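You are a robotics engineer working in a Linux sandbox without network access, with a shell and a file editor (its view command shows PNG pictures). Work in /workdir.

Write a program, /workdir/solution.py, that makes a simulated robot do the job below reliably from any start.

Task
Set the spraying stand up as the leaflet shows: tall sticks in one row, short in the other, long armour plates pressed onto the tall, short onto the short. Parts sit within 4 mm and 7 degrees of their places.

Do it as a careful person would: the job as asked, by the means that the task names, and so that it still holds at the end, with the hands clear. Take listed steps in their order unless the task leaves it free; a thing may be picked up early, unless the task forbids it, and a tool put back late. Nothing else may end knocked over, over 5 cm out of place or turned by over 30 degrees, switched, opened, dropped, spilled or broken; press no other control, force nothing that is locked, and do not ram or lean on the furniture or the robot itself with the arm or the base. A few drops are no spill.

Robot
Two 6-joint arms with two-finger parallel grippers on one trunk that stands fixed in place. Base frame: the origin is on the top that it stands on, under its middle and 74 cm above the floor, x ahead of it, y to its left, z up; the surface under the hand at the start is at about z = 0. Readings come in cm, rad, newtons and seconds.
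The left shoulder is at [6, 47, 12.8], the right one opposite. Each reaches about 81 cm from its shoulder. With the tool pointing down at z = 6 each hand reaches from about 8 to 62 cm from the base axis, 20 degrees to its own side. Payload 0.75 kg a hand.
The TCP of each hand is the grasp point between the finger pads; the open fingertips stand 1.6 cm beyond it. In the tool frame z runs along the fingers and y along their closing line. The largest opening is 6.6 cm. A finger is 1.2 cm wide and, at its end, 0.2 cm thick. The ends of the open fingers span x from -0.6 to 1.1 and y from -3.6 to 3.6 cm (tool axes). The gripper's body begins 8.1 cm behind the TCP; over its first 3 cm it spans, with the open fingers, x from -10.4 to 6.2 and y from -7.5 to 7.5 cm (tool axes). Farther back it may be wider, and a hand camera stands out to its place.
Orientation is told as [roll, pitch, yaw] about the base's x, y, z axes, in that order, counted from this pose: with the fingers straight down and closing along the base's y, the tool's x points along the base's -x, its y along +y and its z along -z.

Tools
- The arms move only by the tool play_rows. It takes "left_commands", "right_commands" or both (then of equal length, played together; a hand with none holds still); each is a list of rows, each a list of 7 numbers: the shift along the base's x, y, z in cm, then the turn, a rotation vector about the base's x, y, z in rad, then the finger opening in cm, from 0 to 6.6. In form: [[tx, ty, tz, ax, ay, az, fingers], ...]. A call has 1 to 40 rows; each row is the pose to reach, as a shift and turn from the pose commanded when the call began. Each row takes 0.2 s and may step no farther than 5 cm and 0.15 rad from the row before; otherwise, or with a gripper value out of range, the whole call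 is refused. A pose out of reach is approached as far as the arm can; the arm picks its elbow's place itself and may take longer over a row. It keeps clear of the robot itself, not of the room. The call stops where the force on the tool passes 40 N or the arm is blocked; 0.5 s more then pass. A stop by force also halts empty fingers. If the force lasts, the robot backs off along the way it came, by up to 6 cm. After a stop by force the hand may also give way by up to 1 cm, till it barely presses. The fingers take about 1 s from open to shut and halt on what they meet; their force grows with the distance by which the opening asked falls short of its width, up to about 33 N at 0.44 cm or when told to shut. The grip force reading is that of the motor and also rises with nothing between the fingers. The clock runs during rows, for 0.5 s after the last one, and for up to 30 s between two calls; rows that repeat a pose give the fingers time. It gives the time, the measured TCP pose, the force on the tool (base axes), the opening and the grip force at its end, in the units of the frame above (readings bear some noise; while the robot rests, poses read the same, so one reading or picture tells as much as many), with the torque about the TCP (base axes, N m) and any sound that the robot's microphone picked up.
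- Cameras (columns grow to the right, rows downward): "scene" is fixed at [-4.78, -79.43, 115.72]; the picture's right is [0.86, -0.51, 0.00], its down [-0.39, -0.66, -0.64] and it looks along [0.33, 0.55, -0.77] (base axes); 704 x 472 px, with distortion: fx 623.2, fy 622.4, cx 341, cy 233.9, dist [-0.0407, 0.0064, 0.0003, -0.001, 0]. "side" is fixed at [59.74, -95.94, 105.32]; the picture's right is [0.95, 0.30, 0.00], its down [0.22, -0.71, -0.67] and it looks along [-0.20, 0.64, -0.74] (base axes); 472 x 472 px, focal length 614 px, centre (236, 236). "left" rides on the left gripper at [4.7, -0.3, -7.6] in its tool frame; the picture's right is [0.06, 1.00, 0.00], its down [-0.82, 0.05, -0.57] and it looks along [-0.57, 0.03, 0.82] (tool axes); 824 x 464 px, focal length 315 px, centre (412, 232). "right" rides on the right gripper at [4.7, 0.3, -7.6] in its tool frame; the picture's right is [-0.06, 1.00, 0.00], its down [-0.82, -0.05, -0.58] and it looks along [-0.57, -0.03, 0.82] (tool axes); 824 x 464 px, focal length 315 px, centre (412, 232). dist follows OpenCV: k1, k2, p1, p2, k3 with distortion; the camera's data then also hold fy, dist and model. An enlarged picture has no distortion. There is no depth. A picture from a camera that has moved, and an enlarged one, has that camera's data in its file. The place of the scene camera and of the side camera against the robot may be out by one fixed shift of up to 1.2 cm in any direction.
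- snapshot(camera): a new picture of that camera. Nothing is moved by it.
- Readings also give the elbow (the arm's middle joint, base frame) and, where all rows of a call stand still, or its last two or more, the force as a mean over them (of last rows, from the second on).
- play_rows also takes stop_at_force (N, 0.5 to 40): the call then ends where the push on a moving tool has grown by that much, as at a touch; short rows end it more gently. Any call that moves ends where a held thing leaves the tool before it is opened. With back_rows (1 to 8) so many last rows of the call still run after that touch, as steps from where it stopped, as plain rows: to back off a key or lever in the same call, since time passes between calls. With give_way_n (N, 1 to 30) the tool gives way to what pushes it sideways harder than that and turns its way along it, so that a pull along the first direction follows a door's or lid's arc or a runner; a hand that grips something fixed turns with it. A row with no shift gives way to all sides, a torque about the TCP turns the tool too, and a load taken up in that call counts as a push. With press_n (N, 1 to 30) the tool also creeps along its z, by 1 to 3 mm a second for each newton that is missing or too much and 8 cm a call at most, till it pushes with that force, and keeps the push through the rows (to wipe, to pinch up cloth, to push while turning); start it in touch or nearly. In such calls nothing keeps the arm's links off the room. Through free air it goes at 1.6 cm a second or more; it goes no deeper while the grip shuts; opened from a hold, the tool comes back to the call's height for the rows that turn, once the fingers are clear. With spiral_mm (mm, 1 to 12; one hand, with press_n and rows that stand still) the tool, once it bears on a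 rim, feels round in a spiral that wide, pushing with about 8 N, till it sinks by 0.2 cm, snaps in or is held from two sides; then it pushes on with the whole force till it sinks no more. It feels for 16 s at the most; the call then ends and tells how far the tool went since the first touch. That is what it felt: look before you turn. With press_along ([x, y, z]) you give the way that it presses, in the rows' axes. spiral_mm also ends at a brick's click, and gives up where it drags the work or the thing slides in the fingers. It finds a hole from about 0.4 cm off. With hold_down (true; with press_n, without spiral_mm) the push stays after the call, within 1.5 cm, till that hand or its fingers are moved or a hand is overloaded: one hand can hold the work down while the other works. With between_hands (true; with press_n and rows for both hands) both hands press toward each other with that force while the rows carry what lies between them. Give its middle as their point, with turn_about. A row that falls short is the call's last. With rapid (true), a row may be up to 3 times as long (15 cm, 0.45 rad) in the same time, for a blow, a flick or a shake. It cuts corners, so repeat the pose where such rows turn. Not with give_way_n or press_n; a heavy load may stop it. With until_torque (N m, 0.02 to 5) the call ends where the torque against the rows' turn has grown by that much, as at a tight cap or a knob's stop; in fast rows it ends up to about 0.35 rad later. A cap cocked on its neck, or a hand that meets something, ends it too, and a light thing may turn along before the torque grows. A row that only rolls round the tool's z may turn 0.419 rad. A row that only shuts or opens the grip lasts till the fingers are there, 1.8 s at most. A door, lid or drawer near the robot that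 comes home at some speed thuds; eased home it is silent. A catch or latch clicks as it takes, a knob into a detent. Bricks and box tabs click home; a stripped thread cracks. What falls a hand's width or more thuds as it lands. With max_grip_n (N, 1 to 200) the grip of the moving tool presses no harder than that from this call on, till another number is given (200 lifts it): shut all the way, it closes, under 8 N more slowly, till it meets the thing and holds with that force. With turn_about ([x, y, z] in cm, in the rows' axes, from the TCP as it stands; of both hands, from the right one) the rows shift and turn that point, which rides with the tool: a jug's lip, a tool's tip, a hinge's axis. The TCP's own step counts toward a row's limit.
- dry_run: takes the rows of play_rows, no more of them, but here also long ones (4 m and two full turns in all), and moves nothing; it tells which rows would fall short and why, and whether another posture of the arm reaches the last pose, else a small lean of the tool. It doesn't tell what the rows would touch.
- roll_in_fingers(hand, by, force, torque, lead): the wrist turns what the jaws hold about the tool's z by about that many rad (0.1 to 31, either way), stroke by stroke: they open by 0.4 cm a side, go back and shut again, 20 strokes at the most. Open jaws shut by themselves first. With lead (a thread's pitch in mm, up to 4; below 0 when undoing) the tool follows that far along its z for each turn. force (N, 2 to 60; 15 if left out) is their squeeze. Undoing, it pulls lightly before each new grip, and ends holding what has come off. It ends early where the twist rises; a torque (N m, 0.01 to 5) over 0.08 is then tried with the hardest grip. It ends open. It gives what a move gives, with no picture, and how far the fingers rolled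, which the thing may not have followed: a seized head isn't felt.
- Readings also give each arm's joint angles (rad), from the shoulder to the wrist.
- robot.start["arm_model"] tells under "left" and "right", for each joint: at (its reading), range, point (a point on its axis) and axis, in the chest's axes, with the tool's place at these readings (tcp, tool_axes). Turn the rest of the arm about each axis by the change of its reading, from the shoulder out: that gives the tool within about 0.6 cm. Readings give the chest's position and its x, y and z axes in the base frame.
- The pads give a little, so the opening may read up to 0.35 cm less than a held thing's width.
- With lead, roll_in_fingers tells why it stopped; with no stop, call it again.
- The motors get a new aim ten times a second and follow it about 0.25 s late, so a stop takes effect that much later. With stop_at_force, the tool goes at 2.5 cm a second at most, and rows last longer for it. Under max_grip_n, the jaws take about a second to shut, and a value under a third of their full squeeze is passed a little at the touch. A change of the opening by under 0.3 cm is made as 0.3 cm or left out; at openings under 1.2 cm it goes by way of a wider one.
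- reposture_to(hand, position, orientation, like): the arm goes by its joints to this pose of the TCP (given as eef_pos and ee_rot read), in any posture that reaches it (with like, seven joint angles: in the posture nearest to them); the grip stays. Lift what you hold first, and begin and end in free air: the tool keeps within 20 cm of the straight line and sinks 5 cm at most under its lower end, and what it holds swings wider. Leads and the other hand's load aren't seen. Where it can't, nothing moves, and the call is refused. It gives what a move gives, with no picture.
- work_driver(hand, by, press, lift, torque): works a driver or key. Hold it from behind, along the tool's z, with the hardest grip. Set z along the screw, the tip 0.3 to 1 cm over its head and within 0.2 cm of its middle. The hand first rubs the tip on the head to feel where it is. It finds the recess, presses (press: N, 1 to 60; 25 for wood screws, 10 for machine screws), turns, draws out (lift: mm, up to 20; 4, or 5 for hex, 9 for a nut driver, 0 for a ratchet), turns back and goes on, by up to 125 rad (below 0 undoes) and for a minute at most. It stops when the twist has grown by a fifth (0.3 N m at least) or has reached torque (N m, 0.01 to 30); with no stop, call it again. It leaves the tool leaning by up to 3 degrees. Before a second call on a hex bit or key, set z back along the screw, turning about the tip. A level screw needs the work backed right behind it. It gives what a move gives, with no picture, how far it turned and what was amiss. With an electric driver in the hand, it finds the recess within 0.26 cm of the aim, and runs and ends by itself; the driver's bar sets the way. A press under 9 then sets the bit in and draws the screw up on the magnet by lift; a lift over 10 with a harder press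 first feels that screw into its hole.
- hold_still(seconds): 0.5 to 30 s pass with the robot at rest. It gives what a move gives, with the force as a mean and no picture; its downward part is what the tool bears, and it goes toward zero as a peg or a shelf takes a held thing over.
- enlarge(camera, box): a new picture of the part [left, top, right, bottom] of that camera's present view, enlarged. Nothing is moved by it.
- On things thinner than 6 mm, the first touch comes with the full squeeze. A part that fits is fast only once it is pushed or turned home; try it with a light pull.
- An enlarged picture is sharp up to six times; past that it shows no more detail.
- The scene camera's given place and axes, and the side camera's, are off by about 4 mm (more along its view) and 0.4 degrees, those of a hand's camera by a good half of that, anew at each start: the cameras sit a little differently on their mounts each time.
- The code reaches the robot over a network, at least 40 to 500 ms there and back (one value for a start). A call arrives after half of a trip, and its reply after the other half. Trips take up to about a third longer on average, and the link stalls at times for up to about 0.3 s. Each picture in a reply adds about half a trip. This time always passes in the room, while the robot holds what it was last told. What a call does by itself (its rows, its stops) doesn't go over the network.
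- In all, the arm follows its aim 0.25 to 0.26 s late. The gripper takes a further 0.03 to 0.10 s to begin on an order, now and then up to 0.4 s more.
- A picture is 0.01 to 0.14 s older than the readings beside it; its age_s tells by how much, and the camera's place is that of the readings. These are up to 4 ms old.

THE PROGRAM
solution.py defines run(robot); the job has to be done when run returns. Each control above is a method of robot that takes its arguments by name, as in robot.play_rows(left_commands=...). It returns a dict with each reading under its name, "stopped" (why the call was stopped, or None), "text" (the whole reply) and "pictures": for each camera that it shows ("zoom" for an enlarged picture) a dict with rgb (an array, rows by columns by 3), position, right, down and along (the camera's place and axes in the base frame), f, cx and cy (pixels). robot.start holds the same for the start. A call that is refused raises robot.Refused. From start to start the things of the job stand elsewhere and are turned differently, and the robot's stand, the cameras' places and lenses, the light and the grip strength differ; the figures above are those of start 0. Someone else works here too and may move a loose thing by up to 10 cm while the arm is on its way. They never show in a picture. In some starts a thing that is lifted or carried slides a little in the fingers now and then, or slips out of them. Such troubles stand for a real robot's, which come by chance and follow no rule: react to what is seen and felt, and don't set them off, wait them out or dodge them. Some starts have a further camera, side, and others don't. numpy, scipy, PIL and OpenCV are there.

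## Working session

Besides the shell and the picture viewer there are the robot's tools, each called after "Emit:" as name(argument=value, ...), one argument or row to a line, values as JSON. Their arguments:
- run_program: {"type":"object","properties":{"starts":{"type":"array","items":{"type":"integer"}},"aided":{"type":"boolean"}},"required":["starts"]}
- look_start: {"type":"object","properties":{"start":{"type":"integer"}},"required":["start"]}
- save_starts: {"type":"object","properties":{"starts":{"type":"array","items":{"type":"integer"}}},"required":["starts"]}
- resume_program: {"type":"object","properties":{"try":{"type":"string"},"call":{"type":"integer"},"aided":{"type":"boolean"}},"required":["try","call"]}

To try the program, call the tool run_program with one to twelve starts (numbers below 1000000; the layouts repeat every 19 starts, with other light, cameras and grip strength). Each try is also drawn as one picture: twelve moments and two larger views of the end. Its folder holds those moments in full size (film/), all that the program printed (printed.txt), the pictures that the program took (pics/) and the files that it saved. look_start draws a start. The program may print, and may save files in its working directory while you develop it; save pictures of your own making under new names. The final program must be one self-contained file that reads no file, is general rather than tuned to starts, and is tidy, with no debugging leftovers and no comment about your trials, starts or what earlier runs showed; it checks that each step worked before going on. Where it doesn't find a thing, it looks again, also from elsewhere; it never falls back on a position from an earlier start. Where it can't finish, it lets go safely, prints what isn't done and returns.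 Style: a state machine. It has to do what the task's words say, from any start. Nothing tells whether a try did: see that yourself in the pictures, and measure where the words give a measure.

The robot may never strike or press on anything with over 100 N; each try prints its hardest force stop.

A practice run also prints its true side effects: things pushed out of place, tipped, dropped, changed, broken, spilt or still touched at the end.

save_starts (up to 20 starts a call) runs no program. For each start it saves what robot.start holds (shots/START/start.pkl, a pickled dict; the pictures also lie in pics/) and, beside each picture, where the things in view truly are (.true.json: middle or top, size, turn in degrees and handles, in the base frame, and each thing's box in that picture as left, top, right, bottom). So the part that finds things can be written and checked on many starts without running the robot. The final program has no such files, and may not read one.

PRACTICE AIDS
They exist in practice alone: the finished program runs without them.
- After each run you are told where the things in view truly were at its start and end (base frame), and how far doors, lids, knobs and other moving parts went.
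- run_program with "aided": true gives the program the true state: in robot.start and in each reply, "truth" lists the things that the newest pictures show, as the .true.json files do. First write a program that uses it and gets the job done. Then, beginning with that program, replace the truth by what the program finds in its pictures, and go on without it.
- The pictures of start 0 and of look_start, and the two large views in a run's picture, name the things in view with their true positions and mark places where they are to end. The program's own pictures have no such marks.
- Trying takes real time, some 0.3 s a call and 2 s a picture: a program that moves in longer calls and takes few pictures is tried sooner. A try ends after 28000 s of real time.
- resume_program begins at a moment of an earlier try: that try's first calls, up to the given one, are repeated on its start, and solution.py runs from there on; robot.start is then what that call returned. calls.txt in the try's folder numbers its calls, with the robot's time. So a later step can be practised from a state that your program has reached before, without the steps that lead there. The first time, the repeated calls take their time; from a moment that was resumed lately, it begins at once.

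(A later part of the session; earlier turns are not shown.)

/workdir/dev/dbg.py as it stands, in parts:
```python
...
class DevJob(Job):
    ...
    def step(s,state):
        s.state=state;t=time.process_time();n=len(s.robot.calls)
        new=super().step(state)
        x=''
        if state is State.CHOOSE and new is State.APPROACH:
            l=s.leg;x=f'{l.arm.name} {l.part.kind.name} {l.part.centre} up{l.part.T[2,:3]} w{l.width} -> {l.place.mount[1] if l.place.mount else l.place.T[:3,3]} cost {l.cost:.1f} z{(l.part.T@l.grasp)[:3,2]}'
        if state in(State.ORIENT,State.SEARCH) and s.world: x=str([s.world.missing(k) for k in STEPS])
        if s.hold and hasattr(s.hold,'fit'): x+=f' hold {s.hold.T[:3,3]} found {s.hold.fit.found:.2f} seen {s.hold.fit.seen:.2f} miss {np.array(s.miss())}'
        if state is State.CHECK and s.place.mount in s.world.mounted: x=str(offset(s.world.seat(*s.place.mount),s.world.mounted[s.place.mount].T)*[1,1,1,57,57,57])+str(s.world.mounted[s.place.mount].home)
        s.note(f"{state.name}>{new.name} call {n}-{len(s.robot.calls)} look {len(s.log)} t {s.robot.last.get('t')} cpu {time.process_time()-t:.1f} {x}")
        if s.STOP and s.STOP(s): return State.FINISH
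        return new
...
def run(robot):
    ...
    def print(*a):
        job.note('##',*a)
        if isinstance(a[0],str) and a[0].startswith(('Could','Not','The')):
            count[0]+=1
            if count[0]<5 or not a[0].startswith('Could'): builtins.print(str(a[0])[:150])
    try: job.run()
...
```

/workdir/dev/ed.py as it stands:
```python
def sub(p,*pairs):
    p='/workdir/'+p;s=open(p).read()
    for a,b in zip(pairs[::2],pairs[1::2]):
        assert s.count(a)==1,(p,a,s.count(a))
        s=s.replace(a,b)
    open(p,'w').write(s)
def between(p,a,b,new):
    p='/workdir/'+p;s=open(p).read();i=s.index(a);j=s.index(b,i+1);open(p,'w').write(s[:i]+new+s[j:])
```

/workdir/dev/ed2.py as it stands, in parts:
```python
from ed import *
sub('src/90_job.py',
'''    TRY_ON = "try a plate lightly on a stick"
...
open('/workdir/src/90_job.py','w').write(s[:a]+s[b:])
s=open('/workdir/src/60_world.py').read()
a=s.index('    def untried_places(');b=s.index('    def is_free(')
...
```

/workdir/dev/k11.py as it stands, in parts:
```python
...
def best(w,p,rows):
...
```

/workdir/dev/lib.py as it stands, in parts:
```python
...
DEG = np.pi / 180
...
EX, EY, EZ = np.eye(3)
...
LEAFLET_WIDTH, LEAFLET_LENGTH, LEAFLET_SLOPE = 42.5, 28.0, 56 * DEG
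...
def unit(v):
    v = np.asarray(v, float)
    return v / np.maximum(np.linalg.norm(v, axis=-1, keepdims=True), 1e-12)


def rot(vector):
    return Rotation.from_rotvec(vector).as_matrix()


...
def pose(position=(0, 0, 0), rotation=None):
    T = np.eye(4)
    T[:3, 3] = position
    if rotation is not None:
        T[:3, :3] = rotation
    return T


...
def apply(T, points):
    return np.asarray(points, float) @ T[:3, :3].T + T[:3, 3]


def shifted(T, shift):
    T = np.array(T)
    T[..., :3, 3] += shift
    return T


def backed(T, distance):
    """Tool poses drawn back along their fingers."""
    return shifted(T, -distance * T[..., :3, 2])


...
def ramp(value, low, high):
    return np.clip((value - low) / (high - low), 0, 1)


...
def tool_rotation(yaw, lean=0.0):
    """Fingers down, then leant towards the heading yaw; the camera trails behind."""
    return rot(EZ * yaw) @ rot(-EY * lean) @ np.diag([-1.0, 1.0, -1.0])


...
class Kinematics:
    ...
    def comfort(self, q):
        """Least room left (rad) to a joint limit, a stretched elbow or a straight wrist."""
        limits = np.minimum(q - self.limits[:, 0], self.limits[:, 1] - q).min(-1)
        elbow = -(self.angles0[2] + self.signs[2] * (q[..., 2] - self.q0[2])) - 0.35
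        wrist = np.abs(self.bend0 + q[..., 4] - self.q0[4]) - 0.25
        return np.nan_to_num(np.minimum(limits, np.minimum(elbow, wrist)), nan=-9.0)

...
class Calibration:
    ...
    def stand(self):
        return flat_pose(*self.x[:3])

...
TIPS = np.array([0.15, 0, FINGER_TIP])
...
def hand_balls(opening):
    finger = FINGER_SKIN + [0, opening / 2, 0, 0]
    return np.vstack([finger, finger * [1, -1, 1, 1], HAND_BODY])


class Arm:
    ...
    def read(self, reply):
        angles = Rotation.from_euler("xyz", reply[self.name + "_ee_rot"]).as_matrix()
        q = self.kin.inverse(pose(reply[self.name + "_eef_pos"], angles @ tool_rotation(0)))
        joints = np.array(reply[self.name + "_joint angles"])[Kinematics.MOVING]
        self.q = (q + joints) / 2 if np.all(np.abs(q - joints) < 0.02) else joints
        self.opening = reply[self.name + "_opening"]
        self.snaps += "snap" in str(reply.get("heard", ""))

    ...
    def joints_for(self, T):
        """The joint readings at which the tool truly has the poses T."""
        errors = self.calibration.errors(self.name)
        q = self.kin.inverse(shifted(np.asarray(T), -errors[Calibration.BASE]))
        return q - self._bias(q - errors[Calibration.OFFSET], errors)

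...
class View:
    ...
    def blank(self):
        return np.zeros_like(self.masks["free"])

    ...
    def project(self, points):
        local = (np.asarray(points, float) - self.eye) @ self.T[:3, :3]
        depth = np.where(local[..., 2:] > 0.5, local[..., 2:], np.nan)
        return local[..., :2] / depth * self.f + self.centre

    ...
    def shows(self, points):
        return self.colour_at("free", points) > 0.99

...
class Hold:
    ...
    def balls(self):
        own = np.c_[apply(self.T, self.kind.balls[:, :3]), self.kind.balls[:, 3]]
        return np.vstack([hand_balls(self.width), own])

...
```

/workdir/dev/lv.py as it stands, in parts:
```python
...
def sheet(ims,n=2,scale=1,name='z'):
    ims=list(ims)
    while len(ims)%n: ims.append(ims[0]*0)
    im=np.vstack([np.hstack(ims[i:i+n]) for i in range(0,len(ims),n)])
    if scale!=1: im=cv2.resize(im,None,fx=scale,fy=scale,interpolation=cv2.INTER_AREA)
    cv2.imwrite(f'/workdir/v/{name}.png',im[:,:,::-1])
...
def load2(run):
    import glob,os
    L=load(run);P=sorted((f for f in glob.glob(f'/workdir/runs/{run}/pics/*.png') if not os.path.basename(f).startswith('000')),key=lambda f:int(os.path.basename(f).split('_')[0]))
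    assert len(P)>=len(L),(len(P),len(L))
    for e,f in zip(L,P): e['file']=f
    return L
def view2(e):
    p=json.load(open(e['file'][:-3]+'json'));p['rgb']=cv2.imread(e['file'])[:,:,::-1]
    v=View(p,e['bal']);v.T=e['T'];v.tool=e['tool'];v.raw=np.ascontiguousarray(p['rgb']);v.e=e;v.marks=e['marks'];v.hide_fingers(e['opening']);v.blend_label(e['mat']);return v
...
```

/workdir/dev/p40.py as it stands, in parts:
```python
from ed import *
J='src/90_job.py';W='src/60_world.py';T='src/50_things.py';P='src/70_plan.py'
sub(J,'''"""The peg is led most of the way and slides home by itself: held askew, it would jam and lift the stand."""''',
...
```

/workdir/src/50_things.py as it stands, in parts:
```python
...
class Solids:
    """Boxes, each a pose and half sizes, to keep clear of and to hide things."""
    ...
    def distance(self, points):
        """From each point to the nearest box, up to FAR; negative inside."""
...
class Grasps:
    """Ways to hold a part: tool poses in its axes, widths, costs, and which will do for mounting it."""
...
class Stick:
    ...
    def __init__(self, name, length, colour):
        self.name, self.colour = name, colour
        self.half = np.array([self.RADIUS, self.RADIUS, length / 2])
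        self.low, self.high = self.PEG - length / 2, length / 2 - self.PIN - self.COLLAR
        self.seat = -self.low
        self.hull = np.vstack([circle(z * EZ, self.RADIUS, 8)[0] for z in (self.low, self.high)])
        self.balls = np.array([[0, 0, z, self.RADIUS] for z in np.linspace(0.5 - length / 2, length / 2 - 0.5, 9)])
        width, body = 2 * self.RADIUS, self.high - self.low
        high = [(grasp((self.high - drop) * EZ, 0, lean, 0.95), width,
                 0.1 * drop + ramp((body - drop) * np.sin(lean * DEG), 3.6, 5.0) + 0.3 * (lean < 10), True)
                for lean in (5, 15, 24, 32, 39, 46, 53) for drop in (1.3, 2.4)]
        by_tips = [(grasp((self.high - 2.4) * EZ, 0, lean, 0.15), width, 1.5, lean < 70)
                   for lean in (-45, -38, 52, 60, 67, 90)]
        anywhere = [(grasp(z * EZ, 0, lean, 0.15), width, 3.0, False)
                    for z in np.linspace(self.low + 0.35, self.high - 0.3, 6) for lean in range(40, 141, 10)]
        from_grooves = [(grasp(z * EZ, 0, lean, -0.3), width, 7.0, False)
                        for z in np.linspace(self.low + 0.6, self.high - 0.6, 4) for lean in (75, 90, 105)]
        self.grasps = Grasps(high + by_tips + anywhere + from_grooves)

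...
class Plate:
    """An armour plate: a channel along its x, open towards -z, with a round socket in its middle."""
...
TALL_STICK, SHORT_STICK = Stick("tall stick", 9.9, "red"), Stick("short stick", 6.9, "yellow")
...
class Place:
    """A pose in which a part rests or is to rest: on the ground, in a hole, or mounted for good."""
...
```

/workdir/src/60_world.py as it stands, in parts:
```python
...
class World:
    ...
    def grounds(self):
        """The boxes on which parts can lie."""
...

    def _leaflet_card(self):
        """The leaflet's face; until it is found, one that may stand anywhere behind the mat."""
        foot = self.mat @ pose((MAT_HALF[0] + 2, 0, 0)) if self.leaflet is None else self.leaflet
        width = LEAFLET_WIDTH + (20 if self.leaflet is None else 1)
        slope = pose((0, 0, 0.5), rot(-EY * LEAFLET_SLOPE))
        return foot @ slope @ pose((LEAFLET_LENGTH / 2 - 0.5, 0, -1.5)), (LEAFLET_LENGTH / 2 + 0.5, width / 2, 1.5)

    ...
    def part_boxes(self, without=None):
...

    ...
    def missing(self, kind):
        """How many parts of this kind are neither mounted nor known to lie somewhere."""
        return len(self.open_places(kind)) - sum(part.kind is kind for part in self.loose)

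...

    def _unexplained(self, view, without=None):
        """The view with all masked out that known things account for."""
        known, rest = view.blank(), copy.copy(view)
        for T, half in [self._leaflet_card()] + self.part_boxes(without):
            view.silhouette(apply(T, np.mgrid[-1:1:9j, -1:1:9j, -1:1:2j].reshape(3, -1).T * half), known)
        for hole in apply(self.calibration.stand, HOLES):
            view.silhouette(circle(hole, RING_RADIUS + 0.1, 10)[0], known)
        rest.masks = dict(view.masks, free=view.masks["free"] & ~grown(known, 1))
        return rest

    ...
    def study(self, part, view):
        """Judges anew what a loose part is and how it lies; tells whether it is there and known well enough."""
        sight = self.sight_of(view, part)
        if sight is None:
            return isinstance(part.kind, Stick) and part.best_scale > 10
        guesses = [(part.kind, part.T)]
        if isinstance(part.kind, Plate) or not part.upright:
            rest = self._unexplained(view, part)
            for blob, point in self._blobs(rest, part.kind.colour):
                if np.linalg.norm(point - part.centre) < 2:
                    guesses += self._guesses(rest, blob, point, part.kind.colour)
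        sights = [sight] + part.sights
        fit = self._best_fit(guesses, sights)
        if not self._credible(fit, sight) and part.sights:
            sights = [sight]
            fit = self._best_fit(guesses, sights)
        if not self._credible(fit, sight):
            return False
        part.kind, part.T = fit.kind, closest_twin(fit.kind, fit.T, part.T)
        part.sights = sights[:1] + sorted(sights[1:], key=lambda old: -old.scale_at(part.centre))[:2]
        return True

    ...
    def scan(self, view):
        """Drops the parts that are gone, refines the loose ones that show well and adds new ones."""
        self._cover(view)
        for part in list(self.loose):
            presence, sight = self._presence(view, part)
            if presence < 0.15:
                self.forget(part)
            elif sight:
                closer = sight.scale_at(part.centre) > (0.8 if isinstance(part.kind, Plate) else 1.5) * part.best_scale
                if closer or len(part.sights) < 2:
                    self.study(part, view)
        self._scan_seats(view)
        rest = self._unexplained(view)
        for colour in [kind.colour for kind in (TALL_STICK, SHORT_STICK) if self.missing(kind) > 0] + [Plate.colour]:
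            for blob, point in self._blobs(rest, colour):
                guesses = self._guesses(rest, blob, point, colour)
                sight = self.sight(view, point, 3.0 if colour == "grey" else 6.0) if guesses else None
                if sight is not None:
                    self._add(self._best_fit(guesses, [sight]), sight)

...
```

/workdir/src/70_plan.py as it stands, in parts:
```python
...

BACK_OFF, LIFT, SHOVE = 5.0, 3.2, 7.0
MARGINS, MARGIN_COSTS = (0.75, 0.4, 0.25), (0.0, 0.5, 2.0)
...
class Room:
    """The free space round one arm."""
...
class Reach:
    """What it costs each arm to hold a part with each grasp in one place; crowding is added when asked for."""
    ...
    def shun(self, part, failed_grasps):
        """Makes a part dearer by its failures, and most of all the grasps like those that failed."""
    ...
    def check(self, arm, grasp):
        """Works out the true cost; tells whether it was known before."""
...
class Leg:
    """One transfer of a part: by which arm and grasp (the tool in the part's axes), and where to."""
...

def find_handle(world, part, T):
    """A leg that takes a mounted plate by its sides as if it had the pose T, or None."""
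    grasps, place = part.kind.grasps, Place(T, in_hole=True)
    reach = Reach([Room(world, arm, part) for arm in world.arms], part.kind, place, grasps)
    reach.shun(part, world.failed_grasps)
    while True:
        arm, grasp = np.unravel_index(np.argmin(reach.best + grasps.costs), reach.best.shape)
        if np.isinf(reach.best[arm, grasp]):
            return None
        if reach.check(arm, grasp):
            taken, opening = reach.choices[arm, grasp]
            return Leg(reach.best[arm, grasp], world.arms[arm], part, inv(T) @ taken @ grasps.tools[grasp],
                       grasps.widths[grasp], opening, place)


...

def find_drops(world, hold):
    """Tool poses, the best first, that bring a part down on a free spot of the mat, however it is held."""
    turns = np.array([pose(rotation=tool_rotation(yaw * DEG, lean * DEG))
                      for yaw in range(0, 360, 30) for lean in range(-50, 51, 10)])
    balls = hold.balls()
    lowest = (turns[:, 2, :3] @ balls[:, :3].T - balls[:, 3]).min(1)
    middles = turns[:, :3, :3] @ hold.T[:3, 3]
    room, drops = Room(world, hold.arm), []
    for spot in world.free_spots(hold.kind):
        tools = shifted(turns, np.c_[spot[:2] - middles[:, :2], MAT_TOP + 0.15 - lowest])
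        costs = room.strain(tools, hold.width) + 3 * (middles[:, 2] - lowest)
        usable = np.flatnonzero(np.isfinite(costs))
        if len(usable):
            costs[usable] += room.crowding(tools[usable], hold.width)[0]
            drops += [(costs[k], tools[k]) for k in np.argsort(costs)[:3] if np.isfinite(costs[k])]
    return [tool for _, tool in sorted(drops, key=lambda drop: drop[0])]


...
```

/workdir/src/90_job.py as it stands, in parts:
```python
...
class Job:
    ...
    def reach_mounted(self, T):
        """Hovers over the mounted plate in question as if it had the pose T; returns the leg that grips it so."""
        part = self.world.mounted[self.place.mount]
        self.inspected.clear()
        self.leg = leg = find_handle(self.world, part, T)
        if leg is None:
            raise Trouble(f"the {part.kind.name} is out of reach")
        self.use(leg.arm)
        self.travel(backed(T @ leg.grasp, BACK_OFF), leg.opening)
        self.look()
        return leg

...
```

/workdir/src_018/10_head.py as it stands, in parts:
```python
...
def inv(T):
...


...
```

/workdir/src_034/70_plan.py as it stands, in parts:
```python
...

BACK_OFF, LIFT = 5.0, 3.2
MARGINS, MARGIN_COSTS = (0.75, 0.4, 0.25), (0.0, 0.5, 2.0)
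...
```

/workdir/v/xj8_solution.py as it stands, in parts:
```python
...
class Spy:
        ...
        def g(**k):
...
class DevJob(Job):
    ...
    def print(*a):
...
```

View /workdir/v/z.png

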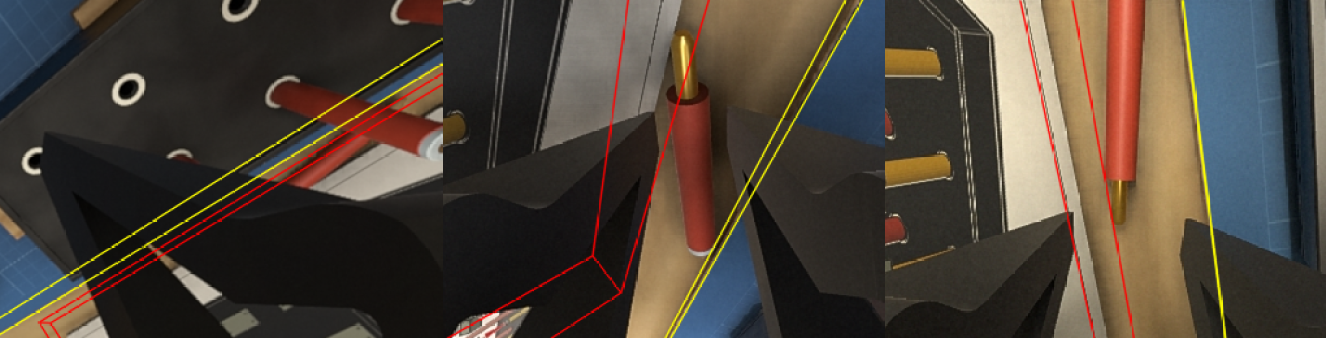

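```bash
cd /workdir/dev && python - <<'E'
from ed import *
sub('src/50_things.py',
'''        from_grooves = [(grasp(z * EZ, 0, lean, -0.3), width, 7.0, False)
                        for z in np.linspace(self.low + 0.6, self.high - 0.6, 4) for lean in (75, 90, 105)]
        self.grasps = Grasps(high + by_tips + anywhere + from_grooves)''',
'''        askew = [(pose(z * EZ, rot(EX * twist * DEG)) @ grasp(np.zeros(3), 0, lean, 0.2), width + 0.25, 5.0, False)
                 for z in np.linspace(self.low + 1.2, self.high - 1.2, 3) for lean in (70, 90, 110)
                 for twist in (-16, 16)]
        self.grasps = Grasps(high + by_tips + anywhere + askew)''')
between('src/70_plan.py','def find_handle(','def find_drops(','''def find_handle(world, part, place):
    """A leg that takes hold of a part as if it were in this place, or None."""
    grasps = part.kind.grasps
    reach = Reach([Room(world, arm, part) for arm in world.arms], part.kind, place, grasps)
    reach.shun(part, world.failed_grasps)
    while True:
        arm, grasp = np.unravel_index(np.argmin(reach.best + grasps.costs), reach.best.shape)
        if np.isinf(reach.best[arm, grasp]):
            return None
        if reach.check(arm, grasp):
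            taken, opening = reach.choices[arm, grasp]
            return Leg(reach.best[arm, grasp], world.arms[arm], part, inv(place.T) @ taken @ grasps.tools[grasp],
                       grasps.widths[grasp], opening, place)


def strokes(world, part, heading, behind, length):
    """Ways for the shut fingers to start so far behind a part's middle and push it: cost, arm, first and last pose."""
    random, count = np.random.default_rng(0), 1500
    tilts = random.normal(0, 20 * DEG, (count, 3)) * [1, 1, 0]
    turns = rot(tilts) @ rot(np.outer(random.uniform(-np.pi, np.pi, count), EZ)) @ tool_rotation(0)
    asides, ups = random.uniform(-0.45, 0.45, count), random.uniform(-0.2, 0.45, count)
    tips = part.centre - behind * heading + np.outer(asides, np.cross(EZ, heading)) + np.outer(ups, EZ)
    starts = np.array([pose(tip - R @ TIPS, R) for tip, R in zip(tips, turns)])
    ends = shifted(starts, length * heading)
    passed = np.array([shifted(starts, way * heading) for way in np.linspace(0, length, 5)]
                      + [backed(T, BACK_OFF * share) for T in (starts, ends) for share in (0.5, 1.0)])
    for arm in world.arms:
        q = arm.joints_for(passed)
        use = np.flatnonzero(arm.kin.comfort(q).min(0) > 0.05)
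        if len(use):
            floor, others = Room(world, arm, part).gaps(q[:, use], hand_balls(0))
            gaps = np.minimum(np.where(floor > 0, 0.5 + 5 * floor, -1), others).min(0)
            costs = 3 * ramp(gaps, 1.2, -0.3) ** 2 + np.linalg.norm(tilts[use], axis=1) + 2 * ramp(ups[use], 0, 0.45)
            yield from ((cost, arm, starts[k], ends[k]) for cost, gap, k in zip(costs, gaps, use) if gap > -0.3)


def find_shove(world, part):
    """The stroke that best brings a lying stick to where it can be taken, or at least away from the stand; or None."""
    kind, axis, options = part.kind, unit(part.T[:3, 2] * [1, 1, 0]), []
    things = Solids(world.grounds()[2:] + world.part_boxes(part))
    from_stand = part.centre - world.calibration.stand[:3, 3]
    pushes = [(axis, kind.half[2], 7.0), (axis, kind.half[2], 3.5), (np.cross(EZ, axis), kind.RADIUS, 1.1)]
    for (line, half, length), way in itertools.product(pushes, (-1, 1)):
        heading = way * line
        swept = apply(part.T, kind.balls[:, :3]) + np.linspace(0, length, 8)[:, None, None] * heading
        if things.distance(swept).min() < 0.1:
            continue
        within_reach = find_handle(world, part, Place(shifted(part.T, length * heading))) is not None
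        gain = np.linalg.norm(from_stand + length * heading) - np.linalg.norm(from_stand)
        if within_reach or (gain > 0 and line is axis):
            options += [((not within_reach) * (4 - 0.4 * gain) + cost, stroke)
                        for cost, *stroke in strokes(world, part, heading, half + 0.9, length + 0.55)]
    return min(options, key=lambda option: option[0])[1] if options else None


''')
sub('src/70_plan.py','BACK_OFF, LIFT, SHOVE = 5.0, 3.2, 7.0','BACK_OFF, LIFT = 5.0, 3.2')
sub('src/90_job.py','find_handle(self.world, part, T)','find_handle(self.world, part, Place(T, in_hole=True))')
sub('src/60_world.py',
'''    def _leaflet_card(self):
        """The leaflet's face; until it is found, one that may stand anywhere behind the mat."""''',
'''    def _leaflet_card(self, begin=-1.0):
        """The leaflet's face from so far above its foot; until it is found, one that may be anywhere behind the mat."""''',
'''        return foot @ slope @ pose((LEAFLET_LENGTH / 2 - 0.5, 0, -1.5)), (LEAFLET_LENGTH / 2 + 0.5, width / 2, 1.5)''',
'''        half = (LEAFLET_LENGTH - begin) / 2
        return foot @ slope @ pose((begin + half, 0, -1.5)), (half, width / 2, 1.5)''',
'''    def _unexplained(self, view, without=None):
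        """The view with all masked out that known things account for."""
        known, rest = view.blank(), copy.copy(view)
        for T, half in [self._leaflet_card()] + self.part_boxes(without):''',
'''    def _unexplained(self, view, colour, without=None):
        """The view with all masked out that known things account for; the leaflet's margin is plain grey."""
        known, rest = view.blank(), copy.copy(view)
        for T, half in [self._leaflet_card(-1.0 if colour == "grey" else 2.5)] + self.part_boxes(without):''',
'rest = self._unexplained(view, part)','rest = self._unexplained(view, part.kind.colour, part)',
'''        rest = self._unexplained(view)
        for colour in [kind.colour for kind in (TALL_STICK, SHORT_STICK) if self.missing(kind) > 0] + [Plate.colour]:
''','''        for colour in [kind.colour for kind in (TALL_STICK, SHORT_STICK) if self.missing(kind) > 0] + [Plate.colour]:
            rest = self._unexplained(view, colour)
''')
E
cd .. && dev/build.sh && cd dev && python - <<'E'
from lv import *
L=load2('036_start3');best=None
for e in L[:13]+L[-30:]:
    v=view2(e);F=e['leaflet'] if e['leaflet'] is not None else L[-1]['leaflet']
    S=F@pose((0,0,0),rot(-EY*LEAFLET_SLOPE));g=np.mgrid[0:8:0.1,-21:21:0.1];P=apply(S,np.stack([g[0],g[1],0*g[0]],-1));sh=v.shows(P).mean()
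    if best is None or sh>best[0]: best=sh,v,P
sh,v,P=best;p=v.project(P).astype(np.float32);im=cv2.remap(v.raw,p[...,0],p[...,1],cv2.INTER_LINEAR)[::-1,::-1];sheet([im],1,2);print(sh)
E
```

```text
0.9948214285714285
```

View /workdir/v/z.png

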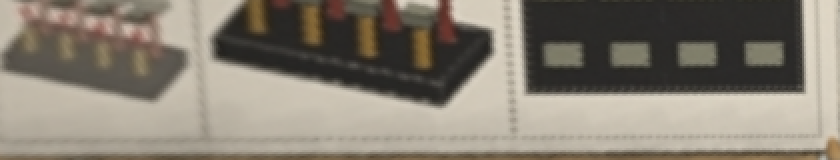

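```bash
cd /workdir && sed -i 's/width + 0.25, 5.0, False/width + 0.15, 5.0, False/' src/50_things.py && sed -i 's/"grey" else 2.5)\]/"grey" else 3.0)]/' src/60_world.py && cat >> dev/fault3.py <<'E'
_print=print
E
python - <<'E'
s=open('/workdir/dev/dbg.py').read()
s=s.replace("if count[0]<5 or not a[0].startswith('Could'): builtins.print(str(a[0])[:150])","if count[0]<4 or not a[0].startswith('Could'): builtins.print(str(a[0]).split(': ',1)[-1][:70])")
s=s.replace("up{l.part.T[2,:3]}","z{l.part.T[:3,2]}")
open('/workdir/dev/dbg.py','w').write(s)
E
sed -i '$d' dev/fault3.py; dev/build.sh dev/dbg.py dev/fault3.py && python -c "import solution"
```

```text
(no output)
```

Emit:
run_program(
  starts=[0,1,2,3,5,7],
  aided=true,
)

```text
start 0: the program ran to its end; ended at 524 s after 256 calls; force stops 0; side effects: none; picture: runs/037_start0/film.png
truly, at the start (base frame, cm): tall painting stick middle [44.0, 9.0, 6.1], turned -90.0 degrees; tall painting stick middle [44.0, 14.0, 6.1], turned -90.0 degrees; tall painting stick middle [44.0, 19.0, 6.1], turned -90.0 degrees; tall painting stick middle [44.0, 24.0, 6.1], turned -90.0 degrees; short painting stick middle [44.0, -29.0, 4.6], turned -90.0 degrees; short painting stick middle [44.0, -34.0, 4.6], turned -90.0 degrees; short painting stick middle [44.0, -39.0, 4.6], turned -90.0 degrees; short painting stick middle [44.0, -44.0, 4.6], turned -90.0 degrees; long bent armour plate middle [35.1, 4.6, 1.5], turned -14.0 degrees; long bent armour plate middle [48.5, 31.5, 1.0], turned -19.0 degrees; long bent armour plate middle [15.6, -7.0, 0.7], turned -141.0 degrees; long bent armour plate middle [25.6, 23.4, 1.5], turned 119.0 degrees; short bent armour plate middle [38.7, -24.5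, 1.5], turned 83.0 degrees; short bent armour plate middle [46.2, -48.2, 1.5], turned 133.0 degrees; short bent armour plate middle [23.2, -6.7, 1.5], turned 99.0 degrees; short bent armour plate middle [27.6, -32.7, 1.5], turned 81.0 degrees
truly, at the end (base frame, cm): tall painting stick middle [44.2, -18.2, 6.5], turned -77.0 degrees; tall painting stick middle [44.3, -7.4, 6.5], turned -164.0 degrees; tall painting stick middle [44.2, -12.7, 6.5], turned -133.0 degrees; tall painting stick middle [44.3, -1.9, 6.5], turned -120.0 degrees; short painting stick middle [44.0, -29.0, 4.6], turned -90.0 degrees; short painting stick middle [44.0, -34.0, 4.6], turned -90.0 degrees; short painting stick middle [44.0, -39.0, 4.6], turned -90.0 degrees; short painting stick middle [44.0, -44.0, 4.6], turned -90.0 degrees; long bent armour plate middle [35.1, 4.6, 1.5], turned -14.0 degrees; long bent armour plate middle [48.5, 31.5, 1.0], turned -19.0 degrees; long bent armour plate middle [15.6, -7.0, 0.7], turned -141.0 degrees; long bent armour plate middle [25.6, 23.4, 1.5], turned 119.0 degrees; short bent armour plate middle [38.7, -24.5, 1.5], turned 83.0 degrees; short bent armour plate middle [46.2, -48.2, 1.5], turned 133.0 degrees; short bent armour plate middle [23.2, -6.7, 1.5], turned 99.0 degrees; short bent armour plate middle [27.6, -32.7, 1.5], turned 81.0 degrees
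long plate 1, long plate 2, long plate 3, long plate 4, short stick 1,
real 890 cpu 99 troubles 0

start 1: the program ran to its end; ended at 476 s after 216 calls; force stops 0; side effects: none; picture: runs/037_start1/film.png
truly, at the start (base frame, cm): tall painting stick middle [44.0, 14.0, 6.1], turned -90.0 degrees; tall painting stick middle [44.0, 19.0, 6.1], turned -90.0 degrees; tall painting stick middle [44.0, 24.0, 6.1], turned -90.0 degrees; tall painting stick middle [44.0, 29.0, 6.1], turned -90.0 degrees; short painting stick middle [44.0, -24.0, 4.6], turned -90.0 degrees; short painting stick middle [44.0, -29.0, 4.6], turned -90.0 degrees; short painting stick middle [44.0, -34.0, 4.6], turned -90.0 degrees; short painting stick middle [44.0, -39.0, 4.6], turned -90.0 degrees; long bent armour plate middle [39.4, 10.6, 1.5], turned -24.0 degrees; long bent armour plate middle [36.6, 22.6, 1.5], turned -140.0 degrees; long bent armour plate middle [19.0, -15.4, 1.1], turned -20.0 degrees; long bent armour plate middle [29.9, 9.1, 1.5], turned 1.0 degrees; short bent armour plate middle [40.9, -22.0, 1.5], turned 89.0 degrees; short bent armour plate middle [30.9, -42.6, 1.5], turned -150.0 degrees; short bent armour plate middle [23.4, -22.9, 1.5], turned -75.0 degrees; short bent armour plate middle [23.0, -36.0, 1.5], turned 29.0 degrees
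truly, at the end (base frame, cm): tall painting stick middle [44.2, -13.1, 6.5], turned -134.0 degrees; tall painting stick middle [44.1, 3.1, 6.5], turned -75.0 degrees; tall painting stick middle [44.2, -7.7, 6.5], turned -150.0 degrees; tall painting stick middle [44.1, -2.3, 6.5], turned -76.0 degrees; short painting stick middle [44.0, -24.0, 4.6], turned -90.0 degrees; short painting stick middle [44.0, -29.0, 4.6], turned -90.0 degrees; short painting stick middle [44.0, -34.0, 4.6], turned -90.0 degrees; short painting stick middle [44.0, -39.0, 4.6], turned -90.0 degrees; long bent armour plate middle [39.4, 10.6, 1.5], turned -25.0 degrees; long bent armour plate middle [36.6, 22.6, 1.5], turned -140.0 degrees; long bent armour plate middle [19.0, -15.4, 1.1], turned -20.0 degrees; long bent armour plate middle [29.9, 9.1, 1.5], turned 1.0 degrees; short bent armour plate middle [40.9, -22.0, 1.5], turned 89.0 degrees; short bent armour plate middle [30.9, -42.6, 1.5], turned -150.0 degrees; short bent armour plate middle [23.4, -22.9, 1.5], turned -75.0 degrees; short bent armour plate middle [23.0, -36.0, 1.5], turned 30.0 degrees
the tall stick misses its hole
long plate 1, long plate 2, long plate 3, long plate 4, short stick 1,
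real 863 cpu 117 troubles 1

start 2: the program ran to its end; ended at 457 s after 206 calls; force stops 0; side effects: none; picture: runs/037_start2/film.png
truly, at the start (base frame, cm): tall painting stick middle [44.0, 14.0, 6.1], turned -90.0 degrees; tall painting stick middle [44.0, 19.0, 6.1], turned -90.0 degrees; tall painting stick middle [44.0, 24.0, 6.1], turned -90.0 degrees; tall painting stick middle [44.0, 29.0, 6.1], turned -90.0 degrees; short painting stick middle [44.0, -24.0, 4.6], turned -90.0 degrees; short painting stick middle [44.0, -29.0, 4.6], turned -90.0 degrees; short painting stick middle [44.0, -34.0, 4.6], turned -90.0 degrees; short painting stick middle [44.0, -39.0, 4.6], turned -90.0 degrees; long bent armour plate middle [31.5, 5.7, 1.5], turned -90.0 degrees; long bent armour plate middle [42.5, 36.6, 1.0], turned 13.0 degrees; long bent armour plate middle [25.2, 26.9, 1.5], turned -85.0 degrees; long bent armour plate middle [21.2, 9.3, 1.5], turned 76.0 degrees; short bent armour plate middle [46.3, -19.3, 1.5], turned -40.0 degrees; short bent armour plate middle [51.9, -45.4, 0.7], turned 114.0 degrees; short bent armour plate middle [24.2, -7.6, 1.5], turned -27.0 degrees; short bent armour plate middle [17.2, -32.3, 0.7], turned -89.0 degrees
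truly, at the end (base frame, cm): tall painting stick middle [44.2, 3.1, 6.5], turned -90.0 degrees; tall painting stick middle [44.2, -13.1, 6.5], turned 43.0 degrees; tall painting stick middle [44.2, -7.7, 6.5], turned -88.0 degrees; tall painting stick middle [44.2, -2.3, 6.5], turned -134.0 degrees; short painting stick middle [44.0, -24.0, 4.6], turned -90.0 degrees; short painting stick middle [44.0, -29.0, 4.6], turned -90.0 degrees; short painting stick middle [44.0, -34.0, 4.6], turned -90.0 degrees; short painting stick middle [44.0, -39.0, 4.6], turned -90.0 degrees; long bent armour plate middle [31.5, 5.7, 1.5], turned -90.0 degrees; long bent armour plate middle [42.5, 36.7, 0.7], turned 12.0 degrees; long bent armour plate middle [25.2, 26.9, 1.5], turned -85.0 degrees; long bent armour plate middle [21.2, 9.3, 1.5], turned 76.0 degrees; short bent armour plate middle [46.3, -19.3, 1.5], turned -40.0 degrees; short bent armour plate middle [51.9, -45.4, 0.7], turned 114.0 degrees; short bent armour plate middle [24.2, -7.6, 1.5], turned -27.0 degrees; short bent armour plate middle [17.2, -32.3, 0.7], turned -89.0 degrees
the tall stick does not show where it was
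the tall stick does not show where it was
long plate 1, long plate 2, long plate 3, long plate 4, short stick 1,
real 687 cpu 101 troubles 2

start 3: the program ran to its end; ended at 518 s after 206 calls; force stops 0; side effects: none; picture: runs/037_start3/film.png
truly, at the start (base frame, cm): tall painting stick middle [44.0, 19.0, 6.1], turned -90.0 degrees; tall painting stick middle [44.0, 24.0, 6.1], turned -90.0 degrees; tall painting stick middle [44.0, 29.0, 6.1], turned -90.0 degrees; tall painting stick middle [44.0, 34.0, 6.1], turned -90.0 degrees; short painting stick middle [44.0, -19.0, 4.6], turned -90.0 degrees; short painting stick middle [44.0, -24.0, 4.6], turned -90.0 degrees; short painting stick middle [44.0, -29.0, 4.6], turned -90.0 degrees; short painting stick middle [44.0, -34.0, 4.6], turned -90.0 degrees; long bent armour plate middle [48.3, 16.0, 1.5], turned 71.0 degrees; long bent armour plate middle [31.6, 37.7, 1.5], turned 63.0 degrees; long bent armour plate middle [22.7, 22.3, 1.5], turned 138.0 degrees; long bent armour plate middle [27.0, 1.4, 1.5], turned 35.0 degrees; short bent armour plate middle [44.5, -14.8, 1.5], turned -143.0 degrees; short bent armour plate middle [51.5, -30.3, 1.0], turned -89.0 degrees; short bent armour plate middle [26.1, 8.8, 1.5], turned 76.0 degrees; short bent armour plate middle [24.0, -25.1, 1.5], turned -17.0 degrees
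truly, at the end (base frame, cm): tall painting stick middle [44.2, -2.7, 6.5], turned -133.0 degrees; tall painting stick middle [44.2, 8.1, 6.5], turned -75.0 degrees; tall painting stick middle [44.2, 2.7, 6.5], turned -128.0 degrees; tall painting stick middle [52.1, 4.9, 0.6], turned -176.0 degrees; short painting stick middle [44.0, -19.0, 4.6], turned -90.0 degrees; short painting stick middle [44.0, -24.0, 4.6], turned -90.0 degrees; short painting stick middle [44.0, -29.0, 4.6], turned -90.0 degrees; short painting stick middle [44.0, -34.0, 4.6], turned -90.0 degrees; long bent armour plate middle [48.3, 16.0, 1.5], turned 71.0 degrees; long bent armour plate middle [31.6, 37.7, 1.5], turned 63.0 degrees; long bent armour plate middle [22.7, 22.3, 1.5], turned 138.0 degrees; long bent armour plate middle [27.0, 1.4, 1.5], turned 35.0 degrees; short bent armour plate middle [30.4, -10.0, 1.5], turned -121.0 degrees; short bent armour plate middle [51.5, -30.3, 1.0], turned -90.0 degrees; short bent armour plate middle [26.1, 8.8, 1.5], turned 76.0 degrees; short bent armour plate middle [24.0, -25.1, 1.5], turned -17.0 degrees
no tall stick is in sight and in reach
no tall stick is in sight and in reach
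no tall stick is in sight and in reach
tall stick 1, long plate 1, long plate 2, long plate 3, long plate 4, 
real 916 cpu 120 troubles 24

start 5: the program ran to its end; ended at 378 s after 189 calls; force stops 0; side effects: none; picture: runs/037_start5/film.png
truly, at the start (base frame, cm): tall painting stick middle [39.0, 19.0, 6.1], turned -90.0 degrees; tall painting stick middle [39.0, 24.0, 6.1], turned -90.0 degrees; tall painting stick middle [39.0, 29.0, 6.1], turned -90.0 degrees; tall painting stick middle [39.0, 34.0, 6.1], turned -90.0 degrees; short painting stick middle [39.0, -19.0, 4.6], turned -90.0 degrees; short painting stick middle [39.0, -24.0, 4.6], turned -90.0 degrees; short painting stick middle [39.0, -29.0, 4.6], turned -90.0 degrees; short painting stick middle [39.0, -34.0, 4.6], turned -90.0 degrees; long bent armour plate middle [47.0, 17.8, 0.9], turned 73.0 degrees; long bent armour plate middle [47.1, 38.3, 0.9], turned 110.0 degrees; long bent armour plate middle [21.8, 37.2, 1.5], turned 17.0 degrees; long bent armour plate middle [24.9, 0.0, 1.5], turned -59.0 degrees; short bent armour plate middle [26.9, -16.5, 1.5], turned -110.0 degrees; short bent armour plate middle [43.9, -39.0, 1.5], turned 174.0 degrees; short bent armour plate middle [18.0, 5.7, 1.5], turned -161.0 degrees; short bent armour plate middle [21.7, -29.6, 1.5], turned -146.0 degrees
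truly, at the end (base frame, cm): tall painting stick middle [39.2, -8.0, 6.5], turned 118.0 degrees; tall painting stick middle [39.2, 2.7, 6.5], turned -75.0 degrees; tall painting stick middle [39.2, -2.6, 6.5], turned -76.0 degrees; tall painting stick middle [39.2, 8.2, 6.5], turned -91.0 degrees; short painting stick middle [39.0, -19.0, 4.6], turned -90.0 degrees; short painting stick middle [39.0, -24.0, 4.6], turned -90.0 degrees; short painting stick middle [39.0, -29.0, 4.6], turned -90.0 degrees; short painting stick middle [39.0, -34.0, 4.6], turned -90.0 degrees; long bent armour plate middle [47.0, 17.8, 0.9], turned 73.0 degrees; long bent armour plate middle [47.1, 38.3, 0.9], turned 110.0 degrees; long bent armour plate middle [21.8, 37.2, 1.5], turned 17.0 degrees; long bent armour plate middle [24.9, 0.0, 1.5], turned -59.0 degrees; short bent armour plate middle [26.9, -16.5, 1.5], turned -110.0 degrees; short bent armour plate middle [43.9, -39.0, 1.5], turned 174.0 degrees; short bent armour plate middle [24.3, 4.4, 1.5], turned -159.0 degrees; short bent armour plate middle [21.7, -29.6, 1.5], turned -146.0 degrees
long plate 1, long plate 2, long plate 3, long plate 4, short stick 1,
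real 653 cpu 90 troubles 0

start 7: the program ran to its end; ended at 468 s after 196 calls; force stops 0; side effects: none; picture: runs/037_start7/film.png
truly, at the start (base frame, cm): tall painting stick middle [44.0, 19.0, 6.1], turned -90.0 degrees; tall painting stick middle [44.0, 24.0, 6.1], turned -90.0 degrees; tall painting stick middle [44.0, 29.0, 6.1], turned -90.0 degrees; tall painting stick middle [44.0, 34.0, 6.1], turned -90.0 degrees; short painting stick middle [44.0, -19.0, 4.6], turned -90.0 degrees; short painting stick middle [44.0, -24.0, 4.6], turned -90.0 degrees; short painting stick middle [44.0, -29.0, 4.6], turned -90.0 degrees; short painting stick middle [44.0, -34.0, 4.6], turned -90.0 degrees; long bent armour plate middle [38.9, 16.5, 1.5], turned 111.0 degrees; long bent armour plate middle [52.7, 27.8, 0.9], turned -116.0 degrees; long bent armour plate middle [28.1, -9.2, 1.5], turned -151.0 degrees; long bent armour plate middle [21.8, 16.7, 1.5], turned 123.0 degrees; short bent armour plate middle [31.7, -0.6, 1.5], turned -16.0 degrees; short bent armour plate middle [42.8, -40.7, 1.2], turned -117.0 degrees; short bent armour plate middle [24.9, -1.0, 1.5], turned -122.0 degrees; short bent armour plate middle [30.0, -23.4, 1.5], turned -44.0 degrees
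truly, at the end (base frame, cm): tall painting stick middle [44.2, -8.1, 6.5], turned -125.0 degrees; tall painting stick middle [44.2, 8.1, 6.5], turned -75.0 degrees; tall painting stick middle [44.2, -2.7, 6.5], turned -133.0 degrees; tall painting stick middle [44.2, 2.7, 6.5], turned -105.0 degrees; short painting stick middle [44.0, -19.0, 4.6], turned -90.0 degrees; short painting stick middle [44.0, -24.0, 4.6], turned -90.0 degrees; short painting stick middle [44.0, -29.0, 4.6], turned -90.0 degrees; short painting stick middle [44.0, -34.0, 4.6], turned -90.0 degrees; long bent armour plate middle [38.9, 16.5, 1.5], turned 111.0 degrees; long bent armour plate middle [52.7, 27.8, 0.9], turned -116.0 degrees; long bent armour plate middle [28.1, -9.2, 1.5], turned -151.0 degrees; long bent armour plate middle [21.8, 16.7, 1.5], turned 123.0 degrees; short bent armour plate middle [31.7, -0.6, 1.5], turned -16.0 degrees; short bent armour plate middle [42.8, -40.8, 1.2], turned -117.0 degrees; short bent armour plate middle [24.9, -1.0, 1.5], turned -122.0 degrees; short bent armour plate middle [30.0, -23.4, 1.5], turned -44.0 degrees
long plate 1, long plate 2, long plate 3, long plate 4, short stick 1,
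real 740 cpu 87 troubles 0
```

```bash
cd /workdir; ls; wc -l src/*.py; cat dev/build.sh; ls dev; ls tries 2>/dev/null | tail -20
```

```text
__pycache__
dev
pics
runs
shots
solution.py
src
src_016
src_018
src_019
src_028
src_029
src_030
src_031
src_034
start0
v
   138 src/10_head.py
   116 src/20_kin.py
   222 src/25_arm.py
   229 src/30_view.py
   198 src/40_locate.py
   423 src/50_things.py
   352 src/60_world.py
   351 src/70_plan.py
    99 src/80_hold.py
   526 src/90_job.py
  2654 total
#!/bin/bash
cd /workdir; cat src/*.py > dev/lib.py; cat src/*.py "$@" > solution.py; python3 -m py_compile solution.py
a1.py
a10.py
a11.py
a12.py
a13.py
a14.py
a15.py
a16.py
a17.py
a18.py
a19.py
a2.py
a20.py
a21.py
a22.py
a3.py
a4.py
a5.py
a6.py
a7.py
a8.py
a9.py
b1.py
b2.py
b3.py
b4.py
b5.py
b6.py
b7.py
base.py
build.sh
c1.py
c10.py
c11.py
c12.py
c13.py
c2.py
c3.py
c4.py
c5.py
c6.py
c7.py
c8.py
c9.py
d1.py
d2.py
d3.py
d4.py
d5.py
d6.py
d7.py
dbg.py
e1.py
e2.py
e3.py
e4.py
e5.py
ed.py
ed1.py
ed2.py
f1.py
f2.py
f3.py
f4.py
f5.py
f6.py
f7.py
fault.py
fault2.py
fault3.py
g1.py
g2.py
g3.py
g4.py
g5.py
g6.py
g7.py
g8.py
g9.py
h1.py
h2.py
i1.py
j1.py
j2.py
k1.py
k10.py
k11.py
k2.py
k3.py
k4.py
k5.py
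k6.py
k7.py
k8.py
k9.py
lib.py
lv.py
m1.py
m2.py
mkj.py
n1.py
n2.py
n3.py
n4.py
n5.py
n6.py
n6b.py
n7.py
n8.py
p30.py
p31.py
p32.py
p33.py
p34.py
p35.py
p36.py
p37.py
p38.py
p39.py
p40.py
p41.py
q1.py
q2.py
q3.py
q4.py
q5.py
q6.py
r1.py
r2.py
r3.py
r4.py
r5.py
r6.py
r7.py
s1.py
s2.py
s3.py
s4.py
s5.py
s6.py
s7.py
s8.py
stop.py
t1.py
t2.py
t3.py
t4.py
t5.py
t6.py
t7.py
tap.py
u1.py
u2.py
u3.py
u4.py
u5.py
u6.py
u7.py
unused.py
ut.py
x0.py
x1.py
x1r.py
x2r.py
x3r.py
x_self.py
xj1.py
xj2.py
xj3.py
xj4.py
xj5.py
xj6.py
xj7.py
xj8.py
zz.py
```

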